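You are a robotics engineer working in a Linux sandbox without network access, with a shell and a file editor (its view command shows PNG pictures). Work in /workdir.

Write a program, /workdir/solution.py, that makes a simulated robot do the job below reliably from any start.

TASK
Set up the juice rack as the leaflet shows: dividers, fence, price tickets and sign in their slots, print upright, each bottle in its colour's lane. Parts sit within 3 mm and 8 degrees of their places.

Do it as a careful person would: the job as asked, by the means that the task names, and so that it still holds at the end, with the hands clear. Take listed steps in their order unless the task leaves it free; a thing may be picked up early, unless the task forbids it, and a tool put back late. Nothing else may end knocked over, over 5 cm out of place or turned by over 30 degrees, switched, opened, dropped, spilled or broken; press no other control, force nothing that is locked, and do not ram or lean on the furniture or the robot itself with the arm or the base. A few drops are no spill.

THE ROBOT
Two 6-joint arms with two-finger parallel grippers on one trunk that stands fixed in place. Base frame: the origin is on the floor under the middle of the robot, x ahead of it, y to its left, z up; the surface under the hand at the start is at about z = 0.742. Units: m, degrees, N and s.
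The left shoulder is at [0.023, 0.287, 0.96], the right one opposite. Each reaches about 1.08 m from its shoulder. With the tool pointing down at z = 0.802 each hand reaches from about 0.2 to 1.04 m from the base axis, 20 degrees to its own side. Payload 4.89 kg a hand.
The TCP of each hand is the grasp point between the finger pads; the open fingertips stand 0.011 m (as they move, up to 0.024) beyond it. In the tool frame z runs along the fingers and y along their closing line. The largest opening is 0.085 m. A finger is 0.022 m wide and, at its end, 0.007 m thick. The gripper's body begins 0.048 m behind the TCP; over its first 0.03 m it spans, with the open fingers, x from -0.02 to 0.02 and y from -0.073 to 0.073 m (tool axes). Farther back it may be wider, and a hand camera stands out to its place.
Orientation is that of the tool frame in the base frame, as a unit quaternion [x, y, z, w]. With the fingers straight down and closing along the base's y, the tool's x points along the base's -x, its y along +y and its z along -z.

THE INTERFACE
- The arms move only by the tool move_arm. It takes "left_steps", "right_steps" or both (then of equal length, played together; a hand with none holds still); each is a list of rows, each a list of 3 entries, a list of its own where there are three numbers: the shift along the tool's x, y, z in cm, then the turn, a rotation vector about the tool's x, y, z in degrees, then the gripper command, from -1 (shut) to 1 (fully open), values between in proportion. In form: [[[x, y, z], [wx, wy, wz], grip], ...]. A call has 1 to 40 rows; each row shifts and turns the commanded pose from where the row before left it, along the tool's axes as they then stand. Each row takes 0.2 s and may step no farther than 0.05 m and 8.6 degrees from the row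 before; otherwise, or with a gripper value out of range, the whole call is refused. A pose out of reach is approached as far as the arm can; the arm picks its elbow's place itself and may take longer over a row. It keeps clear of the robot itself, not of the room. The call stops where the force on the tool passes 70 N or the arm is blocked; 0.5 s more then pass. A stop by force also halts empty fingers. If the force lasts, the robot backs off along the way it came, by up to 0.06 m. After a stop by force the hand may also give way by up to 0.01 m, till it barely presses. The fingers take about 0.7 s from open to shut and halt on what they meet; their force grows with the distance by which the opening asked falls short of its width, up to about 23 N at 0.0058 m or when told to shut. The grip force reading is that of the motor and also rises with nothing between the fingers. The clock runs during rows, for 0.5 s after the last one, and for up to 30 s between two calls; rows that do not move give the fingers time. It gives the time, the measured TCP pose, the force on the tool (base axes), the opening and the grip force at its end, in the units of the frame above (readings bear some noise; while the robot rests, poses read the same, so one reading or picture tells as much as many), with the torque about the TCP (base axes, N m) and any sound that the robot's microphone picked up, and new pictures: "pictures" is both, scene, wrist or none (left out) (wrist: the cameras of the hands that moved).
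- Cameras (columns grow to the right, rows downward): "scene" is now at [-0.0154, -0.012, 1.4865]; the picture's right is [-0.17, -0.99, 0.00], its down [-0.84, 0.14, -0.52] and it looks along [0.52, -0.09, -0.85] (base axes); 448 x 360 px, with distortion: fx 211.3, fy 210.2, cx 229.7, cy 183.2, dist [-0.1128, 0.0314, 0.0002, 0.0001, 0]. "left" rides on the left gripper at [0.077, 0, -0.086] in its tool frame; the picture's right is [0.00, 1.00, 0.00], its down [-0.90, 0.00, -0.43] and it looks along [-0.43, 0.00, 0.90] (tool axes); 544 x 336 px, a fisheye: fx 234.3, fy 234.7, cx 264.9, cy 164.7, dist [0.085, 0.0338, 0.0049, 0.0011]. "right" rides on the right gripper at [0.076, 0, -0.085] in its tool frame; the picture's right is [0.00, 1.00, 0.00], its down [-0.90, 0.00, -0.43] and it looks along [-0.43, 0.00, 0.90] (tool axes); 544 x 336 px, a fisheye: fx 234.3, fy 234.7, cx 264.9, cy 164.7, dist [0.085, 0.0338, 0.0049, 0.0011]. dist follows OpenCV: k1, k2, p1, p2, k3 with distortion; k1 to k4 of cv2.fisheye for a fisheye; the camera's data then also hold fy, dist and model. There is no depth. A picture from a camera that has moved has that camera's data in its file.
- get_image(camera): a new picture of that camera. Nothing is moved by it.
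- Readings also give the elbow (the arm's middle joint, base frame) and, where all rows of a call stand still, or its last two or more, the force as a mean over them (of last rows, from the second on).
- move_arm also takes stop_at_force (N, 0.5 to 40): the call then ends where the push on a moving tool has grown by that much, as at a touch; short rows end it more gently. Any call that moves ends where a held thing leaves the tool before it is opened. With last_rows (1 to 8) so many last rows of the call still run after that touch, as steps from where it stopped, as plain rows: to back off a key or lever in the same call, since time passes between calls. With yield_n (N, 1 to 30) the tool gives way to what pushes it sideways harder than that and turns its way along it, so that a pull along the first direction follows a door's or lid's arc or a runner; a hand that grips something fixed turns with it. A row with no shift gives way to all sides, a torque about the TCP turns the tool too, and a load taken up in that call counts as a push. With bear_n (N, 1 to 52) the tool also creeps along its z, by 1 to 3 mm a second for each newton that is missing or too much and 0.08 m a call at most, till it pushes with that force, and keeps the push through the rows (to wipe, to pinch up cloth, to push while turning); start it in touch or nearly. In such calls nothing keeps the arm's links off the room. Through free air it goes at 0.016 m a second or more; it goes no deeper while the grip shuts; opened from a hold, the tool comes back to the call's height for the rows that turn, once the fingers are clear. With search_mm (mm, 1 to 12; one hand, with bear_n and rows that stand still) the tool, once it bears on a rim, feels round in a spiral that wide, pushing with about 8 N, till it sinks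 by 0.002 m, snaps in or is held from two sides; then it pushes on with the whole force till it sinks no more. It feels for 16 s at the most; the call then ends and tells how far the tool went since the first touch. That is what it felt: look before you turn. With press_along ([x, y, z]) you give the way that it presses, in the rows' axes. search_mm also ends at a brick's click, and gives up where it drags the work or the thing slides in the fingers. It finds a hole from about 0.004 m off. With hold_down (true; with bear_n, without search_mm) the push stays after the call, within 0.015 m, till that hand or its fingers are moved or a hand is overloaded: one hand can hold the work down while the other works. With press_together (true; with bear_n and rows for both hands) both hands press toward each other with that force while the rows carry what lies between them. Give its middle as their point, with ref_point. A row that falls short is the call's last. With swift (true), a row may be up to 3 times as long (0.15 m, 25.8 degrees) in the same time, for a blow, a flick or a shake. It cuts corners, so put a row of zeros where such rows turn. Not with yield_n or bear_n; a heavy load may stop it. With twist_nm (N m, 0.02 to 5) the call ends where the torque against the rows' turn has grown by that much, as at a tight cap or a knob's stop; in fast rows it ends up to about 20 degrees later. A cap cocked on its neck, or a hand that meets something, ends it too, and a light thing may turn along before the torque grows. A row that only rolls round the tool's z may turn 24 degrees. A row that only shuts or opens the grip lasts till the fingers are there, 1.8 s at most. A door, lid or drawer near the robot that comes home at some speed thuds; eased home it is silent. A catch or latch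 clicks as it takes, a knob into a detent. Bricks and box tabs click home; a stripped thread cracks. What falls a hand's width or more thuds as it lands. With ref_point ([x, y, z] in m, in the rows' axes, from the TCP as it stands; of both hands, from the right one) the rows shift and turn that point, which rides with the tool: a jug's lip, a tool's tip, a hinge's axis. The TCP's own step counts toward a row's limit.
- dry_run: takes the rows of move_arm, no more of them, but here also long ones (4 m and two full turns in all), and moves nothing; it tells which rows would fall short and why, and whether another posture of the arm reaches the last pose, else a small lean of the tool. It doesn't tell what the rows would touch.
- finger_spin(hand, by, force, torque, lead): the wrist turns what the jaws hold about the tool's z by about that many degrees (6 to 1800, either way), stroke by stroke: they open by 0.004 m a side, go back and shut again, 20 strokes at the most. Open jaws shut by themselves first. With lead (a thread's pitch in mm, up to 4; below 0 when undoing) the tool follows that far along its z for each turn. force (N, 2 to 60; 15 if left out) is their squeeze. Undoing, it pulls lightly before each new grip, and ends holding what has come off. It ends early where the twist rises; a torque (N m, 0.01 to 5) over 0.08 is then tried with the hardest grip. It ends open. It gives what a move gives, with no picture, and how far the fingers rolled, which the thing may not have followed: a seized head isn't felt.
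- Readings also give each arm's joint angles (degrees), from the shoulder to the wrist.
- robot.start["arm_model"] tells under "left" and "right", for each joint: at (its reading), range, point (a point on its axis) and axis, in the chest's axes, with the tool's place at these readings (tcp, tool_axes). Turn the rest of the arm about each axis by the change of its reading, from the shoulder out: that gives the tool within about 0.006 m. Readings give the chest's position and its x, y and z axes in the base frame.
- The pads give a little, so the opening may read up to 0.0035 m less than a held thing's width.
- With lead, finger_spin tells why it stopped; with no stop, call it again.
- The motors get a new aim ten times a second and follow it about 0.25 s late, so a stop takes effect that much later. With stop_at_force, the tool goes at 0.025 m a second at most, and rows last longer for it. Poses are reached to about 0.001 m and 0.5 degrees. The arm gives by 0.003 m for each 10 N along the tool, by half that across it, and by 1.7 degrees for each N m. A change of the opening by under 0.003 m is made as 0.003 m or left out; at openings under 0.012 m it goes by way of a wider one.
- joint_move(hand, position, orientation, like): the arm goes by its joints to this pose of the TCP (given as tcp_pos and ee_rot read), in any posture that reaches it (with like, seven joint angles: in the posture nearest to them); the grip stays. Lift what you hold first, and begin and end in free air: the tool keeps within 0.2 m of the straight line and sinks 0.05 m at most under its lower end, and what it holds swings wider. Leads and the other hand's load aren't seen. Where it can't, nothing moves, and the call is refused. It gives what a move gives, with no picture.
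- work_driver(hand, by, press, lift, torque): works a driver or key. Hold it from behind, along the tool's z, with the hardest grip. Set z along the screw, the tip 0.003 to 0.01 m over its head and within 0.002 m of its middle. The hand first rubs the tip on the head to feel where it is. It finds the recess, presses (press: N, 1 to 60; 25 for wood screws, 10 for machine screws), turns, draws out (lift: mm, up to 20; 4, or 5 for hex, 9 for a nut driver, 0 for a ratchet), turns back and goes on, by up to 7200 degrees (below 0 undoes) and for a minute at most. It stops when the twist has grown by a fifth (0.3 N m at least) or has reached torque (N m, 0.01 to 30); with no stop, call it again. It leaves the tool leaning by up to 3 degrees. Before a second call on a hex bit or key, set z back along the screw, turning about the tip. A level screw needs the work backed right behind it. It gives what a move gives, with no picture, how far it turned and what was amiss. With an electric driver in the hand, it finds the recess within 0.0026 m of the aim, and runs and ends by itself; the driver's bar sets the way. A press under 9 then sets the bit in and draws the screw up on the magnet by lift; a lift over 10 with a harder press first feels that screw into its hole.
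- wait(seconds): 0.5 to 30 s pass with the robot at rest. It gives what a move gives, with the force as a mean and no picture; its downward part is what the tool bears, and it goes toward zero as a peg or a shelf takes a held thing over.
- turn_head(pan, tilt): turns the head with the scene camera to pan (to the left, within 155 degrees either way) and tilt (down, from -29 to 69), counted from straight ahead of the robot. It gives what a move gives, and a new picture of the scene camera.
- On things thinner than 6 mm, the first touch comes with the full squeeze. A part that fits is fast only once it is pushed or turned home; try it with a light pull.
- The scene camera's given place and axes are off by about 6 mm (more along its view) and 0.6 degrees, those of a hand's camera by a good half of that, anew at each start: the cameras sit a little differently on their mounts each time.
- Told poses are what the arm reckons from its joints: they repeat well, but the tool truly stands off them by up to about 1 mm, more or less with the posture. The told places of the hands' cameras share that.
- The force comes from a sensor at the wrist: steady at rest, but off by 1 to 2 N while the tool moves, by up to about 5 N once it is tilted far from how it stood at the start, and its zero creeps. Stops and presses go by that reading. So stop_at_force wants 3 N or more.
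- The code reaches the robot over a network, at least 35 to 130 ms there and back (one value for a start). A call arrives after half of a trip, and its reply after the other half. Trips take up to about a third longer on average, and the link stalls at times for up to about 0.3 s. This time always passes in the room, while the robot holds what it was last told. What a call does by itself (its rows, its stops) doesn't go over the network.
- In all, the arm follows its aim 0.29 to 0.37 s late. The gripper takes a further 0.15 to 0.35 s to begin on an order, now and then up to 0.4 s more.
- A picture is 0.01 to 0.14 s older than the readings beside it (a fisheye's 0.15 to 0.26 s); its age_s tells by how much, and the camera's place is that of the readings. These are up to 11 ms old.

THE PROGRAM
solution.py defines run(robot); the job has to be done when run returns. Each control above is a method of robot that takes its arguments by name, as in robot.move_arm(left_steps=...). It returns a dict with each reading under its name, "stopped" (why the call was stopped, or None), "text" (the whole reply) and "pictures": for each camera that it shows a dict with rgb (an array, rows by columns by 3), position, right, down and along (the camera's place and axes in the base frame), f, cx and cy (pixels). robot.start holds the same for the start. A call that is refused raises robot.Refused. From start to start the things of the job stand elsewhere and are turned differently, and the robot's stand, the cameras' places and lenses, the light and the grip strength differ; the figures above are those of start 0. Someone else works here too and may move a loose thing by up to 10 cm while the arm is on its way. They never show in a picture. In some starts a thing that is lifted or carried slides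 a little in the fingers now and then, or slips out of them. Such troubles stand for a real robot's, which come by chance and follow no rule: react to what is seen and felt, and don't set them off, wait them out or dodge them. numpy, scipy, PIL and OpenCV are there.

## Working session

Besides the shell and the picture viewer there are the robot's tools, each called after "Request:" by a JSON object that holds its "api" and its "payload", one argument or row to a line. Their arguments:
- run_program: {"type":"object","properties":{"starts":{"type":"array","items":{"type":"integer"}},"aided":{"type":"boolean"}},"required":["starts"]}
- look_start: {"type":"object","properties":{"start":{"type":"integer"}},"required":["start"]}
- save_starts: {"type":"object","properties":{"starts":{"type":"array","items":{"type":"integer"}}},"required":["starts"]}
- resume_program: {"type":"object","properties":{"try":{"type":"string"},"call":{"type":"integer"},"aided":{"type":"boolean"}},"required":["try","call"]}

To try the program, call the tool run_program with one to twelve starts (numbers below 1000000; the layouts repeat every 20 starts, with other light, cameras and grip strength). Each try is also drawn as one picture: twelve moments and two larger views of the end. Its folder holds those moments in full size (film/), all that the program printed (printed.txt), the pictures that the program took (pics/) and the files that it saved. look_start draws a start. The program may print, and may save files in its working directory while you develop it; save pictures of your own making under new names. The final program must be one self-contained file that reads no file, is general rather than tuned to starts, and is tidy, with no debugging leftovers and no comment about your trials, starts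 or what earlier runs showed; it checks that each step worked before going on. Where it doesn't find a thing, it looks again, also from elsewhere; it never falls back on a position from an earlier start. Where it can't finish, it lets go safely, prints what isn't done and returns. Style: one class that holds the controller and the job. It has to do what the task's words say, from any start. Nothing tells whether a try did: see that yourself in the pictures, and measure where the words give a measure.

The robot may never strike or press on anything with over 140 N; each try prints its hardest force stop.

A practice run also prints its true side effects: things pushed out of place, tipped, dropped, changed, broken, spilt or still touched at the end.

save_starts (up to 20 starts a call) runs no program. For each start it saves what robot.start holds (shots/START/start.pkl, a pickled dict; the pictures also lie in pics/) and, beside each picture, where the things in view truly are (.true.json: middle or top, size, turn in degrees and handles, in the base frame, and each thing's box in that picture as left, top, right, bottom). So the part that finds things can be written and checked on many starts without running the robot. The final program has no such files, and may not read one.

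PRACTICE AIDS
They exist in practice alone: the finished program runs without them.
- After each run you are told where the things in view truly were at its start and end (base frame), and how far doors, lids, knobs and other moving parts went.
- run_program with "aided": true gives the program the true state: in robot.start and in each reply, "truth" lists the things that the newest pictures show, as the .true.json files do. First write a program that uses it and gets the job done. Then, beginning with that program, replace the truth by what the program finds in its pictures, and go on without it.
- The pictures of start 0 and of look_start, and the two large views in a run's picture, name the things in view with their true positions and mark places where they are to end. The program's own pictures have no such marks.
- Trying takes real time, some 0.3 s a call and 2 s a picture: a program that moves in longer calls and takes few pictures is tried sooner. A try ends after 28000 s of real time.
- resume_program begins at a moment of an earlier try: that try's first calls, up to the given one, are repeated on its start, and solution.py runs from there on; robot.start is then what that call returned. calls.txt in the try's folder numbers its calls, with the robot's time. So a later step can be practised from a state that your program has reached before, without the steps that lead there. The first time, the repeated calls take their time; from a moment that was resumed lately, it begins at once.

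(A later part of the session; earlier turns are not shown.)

View /workdir/tmp/a.png

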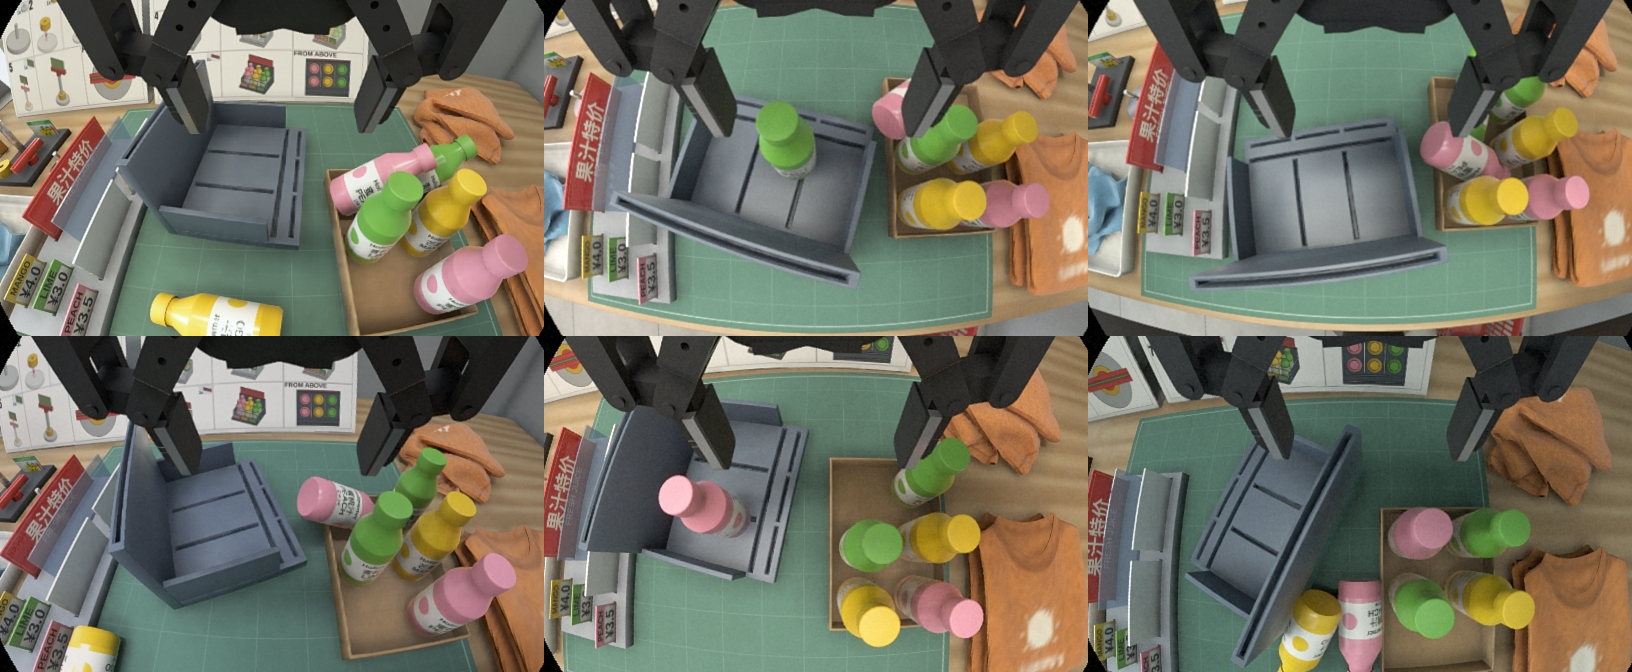

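```bash
cd /workdir && ls && cat mk.sh && wc -l p1.py p2.py dbg.py && cat p1.py
```

```text
base.py
dbg.py
drops.py
dv.py
e1.py
e2.py
ed.py
fit0.py
ik.py
inj.py
m1.py
m2.py
mk.sh
mkset.py
n.sh
p1.py
p2.py
pics
res.py
runs
sc.py
shots
solution.py
st.py
start0
t1.py
t10.py
t11.py
t12.py
t13.py
t14.py
t15.py
t2.py
t3.py
t4.py
t5.py
t6.py
t7.py
t8.py
t9.py
tmp
tr.py
up.py
vis0.py
#!/bin/bash
cd /workdir
if [ "$1" = final ]; then cat p1.py p2.py | grep -v '#dev$' > solution.py; else cat p1.py p2.py dbg.py > solution.py; fi
python -m pyflakes solution.py 2>/dev/null; python -c "import solution"; wc -l solution.py
  556 p1.py
  635 p2.py
   42 dbg.py
 1233 total
"""Sets up the juice rack in the order of its leaflet.

Lengths are in mm and angles in degrees. Poses are 4x4 matrices in the base frame. A thing's frame
has its origin in the middle of its underside, x along its length and z up. A hand's frame has its
origin at the TCP, z pointing back along the fingers, y along their closing line and its camera
on the -x side, so that a hand that points down has the frame of the thing that it holds.
"""
from functools import cache
from types import SimpleNamespace

import cv2
import numpy as np
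from numpy.linalg import inv, norm
from scipy.spatial.transform import Rotation

TABLE_Z = 742.0
TOOL_TO_HAND = np.diag([-1.0, 1.0, -1.0, 1.0])

# Length, thickness and height of the flat parts.
PLATES = {"divider": (100, 3, 58), "fence": (176, 3, 66), "ticket": (52, 2, 42), "sign": (176, 3, 70)}
PRINTED = ("ticket", "sign")
SLOT_DEPTHS = {"divider": 11, "fence": 11, "ticket": 11, "sign": 14}
SLOT_LEAD_IN = 1.5
DECK_Z = 16.0
WALL_Z = 125.0
SEAT_Z = 5.0
# Heights at which a plate may come to lie on the dividers, the back wall or the bottles.
PERCHES = (63.0, WALL_Z, 131.0)
# Radius and height along a bottle's side.
BOTTLE_SIDE = ((23, 0), (23, 74), (12.5, 100), (14, 100), (14, 115))
LABEL_HEIGHTS = (15, 58.7)
CAP_RADIUS, BOTTLE_HEIGHT = BOTTLE_SIDE[-1]
GRIP_WIDTHS = {"bottle": 2 * CAP_RADIUS, **{kind: size[1] for kind, size in PLATES.items()}}
TRAY_FLOOR = HOLDER_FLOOR = 4.0
HOLDER_SLOTS = (("divider", 88, -45), ("divider", -25, -45), ("fence", 50, 0), ("sign", 50, 45),
                ("ticket", -115, -45), ("ticket", -95, 0), ("ticket", -95, 45))
# Middle and half width of the hue, and least saturation.
HUES = {"pink": (347, 29, 0.15), "yellow": (49, 17, 0.45), "green": (96, 28, 0.35)}
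MAT_SIZE = (400, 550)


# ---------------------------------------------------------------- geometry

def frame(x=0.0, y=0.0, z=0.0, yaw=0.0, pitch=0.0, roll=0.0):
    pose = np.eye(4)
    pose[:3, :3] = Rotation.from_euler("ZYX", [yaw, pitch, roll], degrees=True).as_matrix()
    pose[:3, 3] = x, y, z
    return pose


def coordinates(pose):
    """The arguments of frame() that give this pose."""
    return np.r_[pose[:3, 3], Rotation.from_matrix(pose[:3, :3]).as_euler("ZYX", degrees=True)]


def carry(pose, points):
    return np.asarray(points, float) @ pose[:3, :3].T + pose[:3, 3]


def wrap(angle, period=360.0):
    return (angle + period / 2) % period - period / 2


def on_table(pose, z=TABLE_Z):
    x, y, _, yaw, _, _ = coordinates(pose)
    return frame(x, y, z, yaw)


def facing(pose):
    """The pose, turned half round if that brings a hand's camera to the robot's side."""
    return pose if abs(coordinates(pose)[3]) <= 90 else pose @ frame(yaw=180)


def lifted(hand, rise):
    """The hand's pose, moved upward in the plane between its fingers."""
    up = np.array([0, 0, 1]) - hand[2, 1] * hand[:3, 1]
    return frame(*up * rise / up[2]) @ hand


# ---------------------------------------------------------------- shapes
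# A shape has edges, to be matched with pictures. What lies behind it is hidden by its boxes, by its
# round side, or by its members, which are (shape, pose).
# An edge sample is three vectors: its place, its direction, and its brighter side (zero if unknown).

def line(start, end, bright=(0, 0, 0), spacing=4.0):
    start, end = np.array(start, float), np.array(end, float)
    length = norm(end - start)
    count = max(1, round(length / spacing))
    return [(start + (end - start) * (i + 0.5) / count, (end - start) / length, bright) for i in range(count)]


def rectangle(x0, x1, y0, y1, z, dark=False):
    return (line((x0, y0, z), (x1, y0, z), (0, -dark, 0)) + line((x0, y1, z), (x1, y1, z), (0, dark, 0))
            + line((x0, y0, z), (x0, y1, z), (-dark, 0, 0)) + line((x1, y0, z), (x1, y1, z), (dark, 0, 0)))


def posts(x0, x1, y0, y1, z0, z1):
    return [sample for x in (x0, x1) for y in (y0, y1) for sample in line((x, y, z0), (x, y, z1))]


def ring(radius, z):
    turns = np.linspace(0, 2 * np.pi, 36, endpoint=False)
    return [((radius * c, radius * s, z), (-s, c, 0), (0, 0, 0)) for c, s in zip(np.cos(turns), np.sin(turns))]


def make_shape(edges, boxes=(), side=None, members=()):
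    return SimpleNamespace(edges=np.array(edges, float).reshape(-1, 3, 3), boxes=np.array(boxes, float),
                           side=side, members=members)


def plate_shape(kind):
    length, thickness, height = PLATES[kind]
    plan = -length / 2, length / 2, -thickness / 2, thickness / 2
    return make_shape(rectangle(*plan, 0) + rectangle(*plan, height) + posts(*plan, 0, height), [(*plan, 0, height)])


def bottle_shape():
    (radius, _), (_, shoulder) = BOTTLE_SIDE[:2]
    edges = sum((ring(radius, z) for z in (0, *LABEL_HEIGHTS, shoulder)), ring(CAP_RADIUS, BOTTLE_HEIGHT))
    return make_shape(edges, side=np.array(BOTTLE_SIDE, float))


def slot_mouth(kind, seat, z):
    x, y, _ = seat[:3, 3]
    dx, dy, _ = abs(seat[:3, :3] @ PLATES[kind]) / 2 + SLOT_LEAD_IN
    return rectangle(x - dx, x + dx, y - dy, y + dy, z, dark=True)


def holder_shape():
    plan = -148, 148, -64, 64
    edges = sum((slot_mouth(kind, frame(x, y), DECK_Z) for kind, x, y in HOLDER_SLOTS), rectangle(*plan, DECK_Z))
    return make_shape(edges, [(*plan, 0, DECK_Z)])


def rack_shape():
    half, inner, depth, wall, side, side_z = 95.5, 90.3, 77.1, 65.5, -44.2, 57.5
    edges = (rectangle(-half, half, wall, depth, WALL_Z) + posts(-half, half, wall, depth, side_z, WALL_Z)
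             + line((-half, -depth, DECK_Z), (half, -depth, DECK_Z))
             + line((-inner, wall, DECK_Z), (inner, wall, DECK_Z)))
    boxes = [(-half, half, -depth, depth, 0, DECK_Z), (-half, half, wall, depth, 0, WALL_Z)]
    for way in (-1, 1):
        plan = (*sorted((way * inner, way * half)), side, wall)
        edges += (rectangle(*plan, side_z) + line((way * half, -depth, DECK_Z), (way * half, side, DECK_Z))
                  + line((way * inner, side, DECK_Z), (way * inner, wall, DECK_Z)))
        boxes.append((*plan, 0, side_z))
    for kind, _, place in LEAFLET:
        if kind in PLATES:
            edges += slot_mouth(kind, place, place[2, 3] + SLOT_DEPTHS[kind])
    return make_shape(edges, boxes)


def fingertip(opening):
    """How far the fingertips stand beyond the TCP."""
    return np.sqrt(57.5 ** 2 - (opening / 2 - 5.5) ** 2) - 33.0


def gripper_shape(opening):
    tip, gap = -fingertip(opening), opening / 2
    return make_shape([], [(-13, 13, gap - 1.5, gap + 14, tip - 2, 30), (-13, 13, -gap - 14, 1.5 - gap, tip - 2, 30),
                           (-20, 20, -78, 78, tip + 36, 110)])


@cache
def gripper_points(opening):
    """Points on the outside of a gripper and its camera."""
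    tip, gap = -fingertip(opening), opening / 2
    crank = np.radians(33.3) - np.arcsin((gap - 5.5) / 57.5)
    elbow = 37.6 + 31.7 * np.cos(crank), 82 - 31.7 * np.sin(crank)
    side = [(11, gap, tip), (11, gap + 7, tip), (8, gap + 12, tip + 5), (8, gap + 12, tip + 36),
            (13.5, gap + 17, tip + 43), (13.5, gap + 30, tip + 45), (13.5, *elbow), (13.5, elbow[0], elbow[1] + 5)]
    outline = np.array([edge[0] for a, b in zip(side, side[1:]) for edge in line(a, b)] + side)
    fingers = [outline * (x, y, 1) for x in (-1, 0, 1) for y in (-1, 1)]
    fittings = [(x, y, z) for x in (-98, -80, -62, 35, 55) for y in (-15, 15) for z in (83, 115)]
    return np.vstack([*fingers, fittings, [edge[0] for edge in ring(38, 100)]])


# The leaflet's steps: kind, colour and place in the rack, whose front is its -y side.
LANES = (("green", 60), ("yellow", 0), ("pink", -60))
LEAFLET = ([("divider", None, frame(x, 8.5, SEAT_Z, yaw=90)) for x in (30, -30)]
           + [("fence", None, frame(0, -48.5, SEAT_Z))]
           + [("bottle", colour, frame(x, y, DECK_Z, yaw=90)) for y in (37.5, -16.5) for colour, x in LANES]
           + [("ticket", colour, frame(x, -67.5, SEAT_Z)) for colour, x in LANES]
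           + [("sign", None, frame(0, 71.4, WALL_Z - SLOT_DEPTHS["sign"]))])
SHAPES = {"rack": rack_shape(), "holder": holder_shape(), "bottle": bottle_shape(),
          **{kind: plate_shape(kind) for kind in PLATES}}


def hidden_by(shape, points, eye):
    """Which points the shape hides from the eye, all in the shape's frame."""
    rays = eye - points + 1e-9
    hidden = np.zeros(len(points), bool)
    for box in shape.boxes:
        low, high = (box[0::2] + 0.05 - points) / rays, (box[1::2] - 0.05 - points) / rays
        enter, leave = np.minimum(low, high).max(1), np.maximum(low, high).min(1)
        hidden |= (enter < leave) & (leave > 0) & (enter < 1)
    if shape.side is not None:
        heights = np.arange(0.5, shape.side[-1, 1], 2.0)
        radii = np.interp(heights, shape.side[:, 1], shape.side[:, 0]) - 0.1
        along = (heights - points[:, 2:]) / rays[:, 2:]
        apart = norm(points[:, None, :2] + along[..., None] * rays[:, None, :2], axis=2)
        hidden |= ((apart < radii) & (along > 0) & (along < 1)).any(1)
    for member, pose in shape.members:
        back = inv(pose)
        hidden[~hidden] = hidden_by(member, carry(back, points[~hidden]), carry(back, eye))
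    return hidden


def clearance(points, things):
    """The least distance from the points to the (shape, pose) things, below zero inside one."""
    least = np.inf
    for shape, pose in things:
        local = carry(inv(pose), points)
        for box in shape.boxes:
            beyond = np.maximum(box[0::2] - local, local - box[1::2])
            least = min(least, (norm(beyond.clip(0), axis=1) + beyond.max(1).clip(None, 0)).min())
        if shape.side is not None:
            radii, heights = shape.side.T
            beside = norm(local[:, :2], axis=1) - np.interp(local[:, 2], heights, radii)
            least = min(least, np.max([beside, local[:, 2] - heights[-1], -local[:, 2]], axis=0).min())
    return least


def contour(shape, eye):
    """The shape's edges, with the outline that a round shape shows to this eye."""
    if shape.side is None:
        return shape.edges
    edges = list(shape.edges)
    distance, bearing = np.hypot(eye[0], eye[1]) + 1e-9, np.arctan2(eye[1], eye[0])
    for (r0, z0), (r1, z1) in zip(shape.side, shape.side[1:]):
        grazing = (r0 + (r1 - r0) * (eye[2] - z0) / (z1 - z0)) / distance if z1 > z0 else 1
        if abs(grazing) < 0.9:
            for turn in bearing + np.arccos(grazing) * np.array([-1, 1]):
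                c, s = np.cos(turn), np.sin(turn)
                edges += line((r0 * c, r0 * s, z0), (r1 * c, r1 * s, z1))
    return np.array(edges, float)


def joined(members):
    """One shape made of (shape, pose) members."""
    edges = [shape.edges @ pose[:3, :3].T + [pose[:3, 3], [0] * 3, [0] * 3] for shape, pose in members]
    return make_shape(np.concatenate(edges), members=members)


# ---------------------------------------------------------------- vision

def make_view(picture, mount=np.eye(4), blockers=()):
    """A picture with its camera's pose. The mount corrects the told pose; blockers are (shape, pose)."""
    told = np.eye(4)
    told[:3, :3] = Rotation.from_matrix(np.array([picture[key] for key in ("right", "down", "along")]).T).as_matrix()
    told[:3, 3] = np.array(picture["position"]) * 1000
    return SimpleNamespace(rgb=np.asarray(picture["rgb"], np.float32), lens=picture, told=told,
                           pose=told @ mount, blockers=list(blockers))


def to_pixels(lens, points):
    """Projects points that are given in the camera's frame."""
    x, y, z = np.moveaxis(points, -1, 0)
    k = lens["dist"]
    if lens["model"] == "fisheye":
        radius = np.hypot(x, y) + 1e-9
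        angle = np.arctan2(radius, z)
        scale = angle * np.polyval([k[3], k[2], k[1], k[0], 1], angle ** 2) / radius
    else:
        z = np.maximum(z, 1.0)
        scale = np.polyval([k[4], k[1], k[0], 1], (x * x + y * y) / z ** 2) / z
    return np.stack([lens["f"] * x * scale + lens["cx"], lens["fy"] * y * scale + lens["cy"]], -1)


def project(view, points):
    return to_pixels(view.lens, carry(inv(view.pose), points))


def in_sight(view, points, others=()):
    """Which points lie inside the picture with nothing known in front of them."""
    size = np.array(view.rgb.shape[1::-1])
    pixels = project(view, points)
    seen = ((pixels > 4) & (pixels < size - 5)).all(1) & (norm(pixels - size / 2, axis=1) < 0.52 * size[0])
    seen[seen] = ~hidden_by(make_shape([], members=[*view.blockers, *others]), points[seen], view.pose[:3, 3])
    return seen


def sample(image, pixels):
    pixels = np.clip(pixels, -10, 2000).astype(np.float32)
    return cv2.remap(image, pixels[..., 0], pixels[..., 1], cv2.INTER_CUBIC, borderMode=cv2.BORDER_REPLICATE)


def plan_grid(middle, span, z, cell):
    steps = np.arange(-round(span / cell), round(span / cell) + 1) * cell
    x, y = np.meshgrid(middle[0] + steps, middle[1] + steps, indexing="ij")
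    return np.stack([x, y, np.full_like(x, z)], -1)


def to_hsv(rgb):
    flat = np.clip(rgb, 0, 255).astype(np.float32).reshape(-1, 1, 3) / 255
    return np.moveaxis(cv2.cvtColor(flat, cv2.COLOR_RGB2HSV).reshape(np.shape(rgb)), -1, 0)


def edge_field(view, grid):
    """Edges on a level grid, as complex numbers whose angle is twice that of the edge's normal."""
    plan = cv2.GaussianBlur(np.log(sample(view.rgb, project(view, grid)).clip(0) + 20), (0, 0), 0.6)
    slope = np.gradient(plan, axis=0) + 1j * np.gradient(plan, axis=1)
    field = (slope ** 2).mean(2)
    field *= in_sight(view, grid.reshape(-1, 3)).reshape(field.shape) / (abs(field) + 0.04 ** 2)
    return np.array([cv2.GaussianBlur(part.astype(np.float32), (0, 0), 0.8) for part in (field.real, field.imag)])


def search(views, shape, middle, span, yaws, bases=(frame(z=TABLE_Z),), count=4, cell=2.0):
    """The likeliest poses of a shape whose pose is one of the bases, but shifted and turned on the table."""
    margin = int(max(norm(carry(base, shape.edges[:, 0])[:, :2], axis=1).max() for base in bases) / cell) + 2
    places = plan_grid(middle, span, 0, cell)
    size, poses = len(places), []

    @cache
    def field(z):
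        return sum(edge_field(view, plan_grid(middle, (size // 2 + margin) * cell, z, cell)) for view in views)

    for base in bases:
        points, ways = carry(base, shape.edges[:, 0]), shape.edges[:, 1] @ base[:3, :3].T
        level, lengthwise = abs(ways[:, 2]) < 0.8, abs(ways[:, 0]) > abs(ways[:, 1])
        groups = [np.flatnonzero(level & (lengthwise == which)) for which in (True, False)]
        groups = [group[::max(1, len(group) // 80)] for group in groups]
        weights = np.concatenate([np.full(len(group), 1 / max(30, len(group))) for group in groups])
        points, ways = points[np.concatenate(groups)], ways[np.concatenate(groups)]
        best, best_yaw = np.full((size, size), -np.inf, np.float32), np.zeros((size, size))
        for yaw in yaws:
            cells = (carry(frame(yaw=yaw), points)[:, :2] / cell).round().astype(int) + margin
            doubled = 2 * (np.arctan2(ways[:, 1], ways[:, 0]) + np.radians(yaw))
            score = np.zeros((size, size), np.float32)
            for (i, j), z, angle, weight in zip(cells, points[:, 2].round(), doubled, weights):
                for part, share in zip(field(z), (-np.cos(angle), -np.sin(angle))):
                    cv2.scaleAdd(part[i:i + size, j:j + size], weight * share, score, score)
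            best_yaw[score > best] = yaw
            best = np.maximum(best, score)
        peaks = np.argwhere((best >= cv2.dilate(best, np.ones((7, 7)))) & (best > 0))
        peaks = sorted(map(tuple, peaks), key=lambda peak: -best[peak])[:count]
        poses += [frame(*places[peak], yaw=best_yaw[peak]) @ base for peak in peaks]
    return poses


def match_edges(view, shape, pose, reach, others=()):
    """Finds, for each edge sample in sight, the picture's edge within reach pixels of it."""
    edges = contour(shape, carry(inv(pose), view.pose[:3, 3]))
    edges = edges[in_sight(view, carry(pose, edges[:, 0]), [(shape, pose), *others])]
    points = edges[:, 0]
    if not len(points):
        return SimpleNamespace(points=points, pixels=np.zeros((0, 2)), normals=np.zeros((0, 2)), found=np.zeros(0, bool))
    pixels = project(view, carry(pose, points))
    ways = project(view, carry(pose, points + edges[:, 1])) - pixels
    ways /= norm(ways, axis=1, keepdims=True) + 1e-9
    normals = ways[:, ::-1] * [-1, 1]
    bright = np.sign(((project(view, carry(pose, points + edges[:, 2])) - pixels) * normals).sum(1))[:, None]
    offsets = np.arange(-reach - 0.75, reach + 0.76, 0.25)
    across = pixels[:, None] + offsets[:, None] * normals[:, None]
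    profile = sum(sample(view.rgb, across + shift * ways[:, None]) for shift in (-1, 0, 1)) / 3
    slope, offsets = profile[:, 4:] - profile[:, :-4], offsets[3:-3]
    strength = np.where(bright != 0, slope.mean(2) * bright, np.sqrt((slope ** 2).mean(2)))
    before, here, after = strength[:, :-2], strength[:, 1:-1], strength[:, 2:]
    merit = np.where((here >= before) & (here > after) & (here > 4), here * np.exp(-(offsets / reach) ** 2), 0)
    found = merit.max(1) > 0
    peak = np.flatnonzero(found), merit[found].argmax(1)
    shift = offsets[peak[1]] + 0.125 * (before - after)[peak] / (before - 2 * here + after)[peak]
    pixels[found] += shift[:, None] * normals[found]
    return SimpleNamespace(points=points, pixels=pixels, normals=normals, found=found)


def misfit(views, matches, pose):
    """How many pixels each edge sample lies from the edge that it was matched with."""
    return np.concatenate([((project(view, carry(pose, match.points)) - match.pixels) * match.normals).sum(1)
                           for view, match in zip(views, matches)])


def judged(views, matches, pose):
    """A pose with the share of its edges that the views bear out: in all, and in the worst direction."""
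    errors = misfit(views, matches, pose)
    agreed = np.concatenate([match.found for match in matches]) & (abs(errors) < 0.7)
    slopes = np.stack([misfit(views, matches, pose @ frame(*step)) - errors for step in np.eye(3)], 1)
    shares = np.linalg.solve(slopes.T @ slopes + 0.1 * np.eye(3), slopes[agreed].T @ slopes[agreed])
    share, quality = agreed.sum() / (len(agreed) + 3), np.linalg.eigvals(shares).real.min()
    return SimpleNamespace(pose=pose, matches=matches, share=share, quality=quality, merit=share + quality)


def solve(errors, used, values, spread, scale):
    """Robust least squares. Each value is drawn toward zero by its spread, and fixed if that is zero."""
    spread = np.asarray(spread, float)
    values, free = values.copy(), np.flatnonzero(spread)
    for _ in range(4):
        now = errors(values)
        slopes = np.stack([(errors(values + 0.01 * step) - now) / 0.01 for step in np.eye(len(values))[free]], 1)
        weighted = slopes.T * used / (1 + (now / scale) ** 2)
        prior = 1 / spread[free] ** 2
        values[free] -= np.linalg.solve(weighted @ slopes + np.diag(prior), weighted @ now + prior * values[free])
    return values


def fit(views, shape, pose, spread, others=(), reaches=(5, 3, 2, 1.5)):
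    """Refines a pose, whose coordinates may be off by about the spread."""
    values = np.zeros(6)
    for reach in reaches:
        matches = [match_edges(view, shape, pose @ frame(*values), reach, others) for view in views]
        found = np.concatenate([match.found for match in matches])
        values = solve(lambda v: misfit(views, matches, pose @ frame(*v)), found, values, spread, reach / 4)
    return judged(views, matches, pose @ frame(*values))


def calibrate(views, matches, shape, pose):
    """Finds how a hand's camera truly sits on its mount, from several views of one shape."""
    def errors(v):
        for view in views:
            view.pose = view.told @ frame(*v[:6])
        return misfit(views, matches, pose @ frame(*v[6:]))

    values = np.zeros(10)
    for reach in (12, 3, 2, 1.5):
        found = np.concatenate([match.found for match in matches])
        values = solve(errors, found, values, (3, 3, 5, 0.3, 0.3, 0.3, 20, 20, 0.1, 5), reach / 4)
        errors(values)
        matches = [match_edges(view, shape, pose @ frame(*values[6:]), min(reach, 3)) for view in views]
    pose = pose @ frame(*values[6:])
    quality = min(judged([view], [match], pose).quality for view, match in zip(views, matches))
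    return SimpleNamespace(mount=frame(*values[:6]), pose=pose, quality=quality)


def find_mat(view):
    """The middle of the green mat on which the job stands."""
    grid = plan_grid((550, 0), 550, TABLE_Z, 5)
    hue, saturation, _ = to_hsv(sample(view.rgb, project(view, grid)))
    green = (abs(hue - 135) < 40) & (saturation > 0.18) & in_sight(view, grid.reshape(-1, 3)).reshape(hue.shape)
    green = cv2.morphologyEx(green.astype(np.uint8), cv2.MORPH_OPEN, np.ones((2, 2)))
    covered = cv2.boxFilter(green.astype(np.float32), -1, (MAT_SIZE[1] // 5, MAT_SIZE[0] // 5),
                            borderType=cv2.BORDER_CONSTANT)
    return grid[covered > 0.99 * covered.max()].mean(0) if covered.max() > 0.08 else None


def colour_at(view, points, share, others=()):
    """The juice colour that more than this share of the points show, if there is one."""
    points = points[in_sight(view, points, others)]
    if len(points) < 3:
        return None
    hue, saturation, value = to_hsv(sample(view.rgb, project(view, points)[None]))
    saturation[value > 0.97] *= 2  # Glare pales a colour.
    shares = {colour: np.mean((abs(wrap(hue - middle)) < width) & (saturation > least))
              for colour, (middle, width, least) in HUES.items()}
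    colour = max(shares, key=shares.get)
    return colour if shares[colour] > share else None


def part_colour(views, kind, pose):
    """The colour of a bottle's shoulder and cap, or of the band along a ticket's top."""
    if kind == "bottle":
        points = [edge[0] for radius, z in ((18, 80), (15, 90), (9, BOTTLE_HEIGHT)) for edge in ring(radius, z)[::4]]
        share, others = 0.6, []
    elif kind == "ticket":
        _, thickness, height = PLATES[kind]
        band = [(0, height)] + [(side * thickness / 2, height - down) for side in (-1, 1) for down in (0.5, 2, 4)]
        points = [(x, y, z) for x in range(-22, 23, 4) for y, z in band]
        share, others = 0.4, [(SHAPES[kind], pose)]
    else:
        return None
    return next(filter(None, (colour_at(view, carry(pose, points), share, others) for view in views)), None)


def find(view, shape, middle, span, others=(), yaws=range(0, 360, 2)):
    """The best fit of a shape that stands anywhere within span of the middle."""
    guesses = search([view], shape, middle, span, yaws) or [frame(*middle[:2], TABLE_Z)]
    fits = [fit([view], shape, guess @ frame(yaw=yaw), (8, 8, 5, 3, 0, 0), others)
            for guess in guesses for yaw in (0, 180)]
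    return max(fits, key=lambda result: result.merit)


def find_bottles(view, middle, span):
    """(colour, pose) of the bottles that stand within span of the middle."""
    shape = SHAPES["bottle"]
    guesses = search([view], shape, middle, span, [0], [frame(z=TABLE_Z + TRAY_FLOOR)], count=120)
    fits = [fit([view], shape, guess, (4, 4, 2, 0, 0, 0), reaches=(3, 2, 1.5))
            for guess in guesses if part_colour([view], "bottle", guess)]
    bottles = []
    for result in sorted(fits, key=lambda result: -result.quality):
        if all(norm((result.pose - pose)[:2, 3]) > 44 for _, pose in bottles):
            result = fit([view], shape, result.pose, (4, 4, 2, 0, 0, 0), [(shape, pose) for _, pose in bottles], (2, 1.5))
            colour = part_colour([view], "bottle", result.pose)
            if colour and result.quality > 0.3:
                bottles.append((colour, result.pose))
    return bottles


def leaning(angle):
    """A plate's lean within the play of its slot."""
    return frame(z=6, roll=angle) @ frame(z=-6)


def find_in_slot(views, kind, seat, others):
    """The best fit of a plate that is seated, stands on the slot's mouth, or has one end on its rim."""
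    def best(guesses, leans, spread):
        return max((fit(views, SHAPES[kind], seat @ leaning(lean) @ guess, spread, others, (3, 2, 1.5))
                    for guess in guesses for lean in leans), key=lambda result: result.merit)

    seated = best([frame(y=y) for y in (-0.7, 0.7)], (0, -2.5, 2.5, -5, 5), (0.7, 0.5, 0.1, 0.3, 0, 2))
    half, depth = PLATES[kind][0] / 2, SLOT_DEPTHS[kind]
    steepest = np.degrees(depth / (2 * half))
    guesses = [frame(end * (half - shift), pitch=end * share * steepest) @ frame(-end * half)
               for end in (-1, 1) for share, shift in ((0.5, 0), (0.9, 2), (1, 5), (1, 8))]
    askew = best(guesses + [frame(z=depth / 2), frame(z=depth - 1)], (0, -4, 4), (2, 0.3, 0.2, 0.2, 0.2, 2))
    seated.alt = askew #dev
    askew.alt = seated #dev
    return askew if askew.merit > seated.merit + 0.03 else seated


def face_points(kind, shares=np.linspace(0, 1, 9)):
    """Rows of points across a plate, at these shares of its height."""
    length, _, height = PLATES[kind]
    return np.array([[(x, 0, share * height) for x in np.arange(-length / 2, length / 2 + 1, 2)] for share in shares])


def turned_over(kind, pose):
    """The same plate with its top and foot exchanged."""
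    return pose @ frame(z=PLATES[kind][2], pitch=180)


def laid_flat(kind, pose, floor):
    _, thickness, height = PLATES[kind]
    return on_table(pose @ frame(z=height / 2), TABLE_Z + floor + thickness / 2) @ frame(0, height / 2, roll=90)


def print_contrast(views, kind, pose, others):
    """How much print shows along a plate's top. Its foot is plain."""
    points, steps = carry(pose, face_points(kind, (0.8, 0.85, 0.9))[:, 3:-3]), [0]
    for view in views:
        seen = in_sight(view, points.reshape(-1, 3) + (0, 0, 2), others).reshape(points.shape[:2])
        shades = np.log(sample(view.rgb, project(view, points)).clip(0) + 20).mean(2)
        steps += list(abs(np.diff(shades))[seen[:, 1:] & seen[:, :-1]])
    return np.mean(steps)


def find_fallen(views, kind, colour, middle, span, others):
    """Score and pose of a plate that lies, leans or stands within span of the middle, upper face toward +y."""
    shape, (length, _, height) = SHAPES[kind], PLATES[kind]
    outline = shape.edges[:, 0]
    tilts = [(0, roll) for roll in (90, 78, 66, 54, 42, 28, 14, 0)] + [(np.degrees(rise / length), 90) for rise in (12, 24)]
    tilts = [frame(pitch=pitch, roll=roll) @ frame(z=-height / 2) for pitch, roll in tilts]
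    rests = [(tilt, floor) for tilt in tilts for floor in (0, DECK_Z)] + [(tilts[0], floor) for floor in PERCHES]
    bases = [frame(z=TABLE_Z + floor - carry(tilt, outline)[:, 2].min()) @ tilt for tilt, floor in rests]
    best, best_score = None, 0
    for guess in search(views, shape, middle, span, range(0, 360, 3), bases, count=5):
        result = fit(views, shape, guess, (4, 4, 4, 5, 5, 5), others, (4, 3, 2, 1.5))
        in_view = np.mean([len(match.points) for match in result.matches]) / len(outline)
        score = result.merit + 2 * result.share * in_view
        if (score > best_score and in_view > 0.25 and carry(result.pose, outline)[:, 2].min() > TABLE_Z - 3
                and clearance(carry(result.pose, face_points(kind)[4, 3:-3]) + (0, 0, 3), others) > 0
                and part_colour(views, kind, result.pose) == colour):
            best, best_score = result.pose @ frame(yaw=180 * (result.pose[2, 1] < 0)), score
    if best is None:
        return 0, None
    flats = [laid_flat(kind, best, floor) for floor in (0, DECK_Z)]
    best = next((flat for flat in flats if abs(carry(flat - best, outline)).max() < 3), best)
    return best_score, max(best, turned_over(kind, best), key=lambda pose: (
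        print_contrast(views, kind, pose, others) if kind in PRINTED else pose[2, 2] + 0.3 * pose[0, 0]))
```

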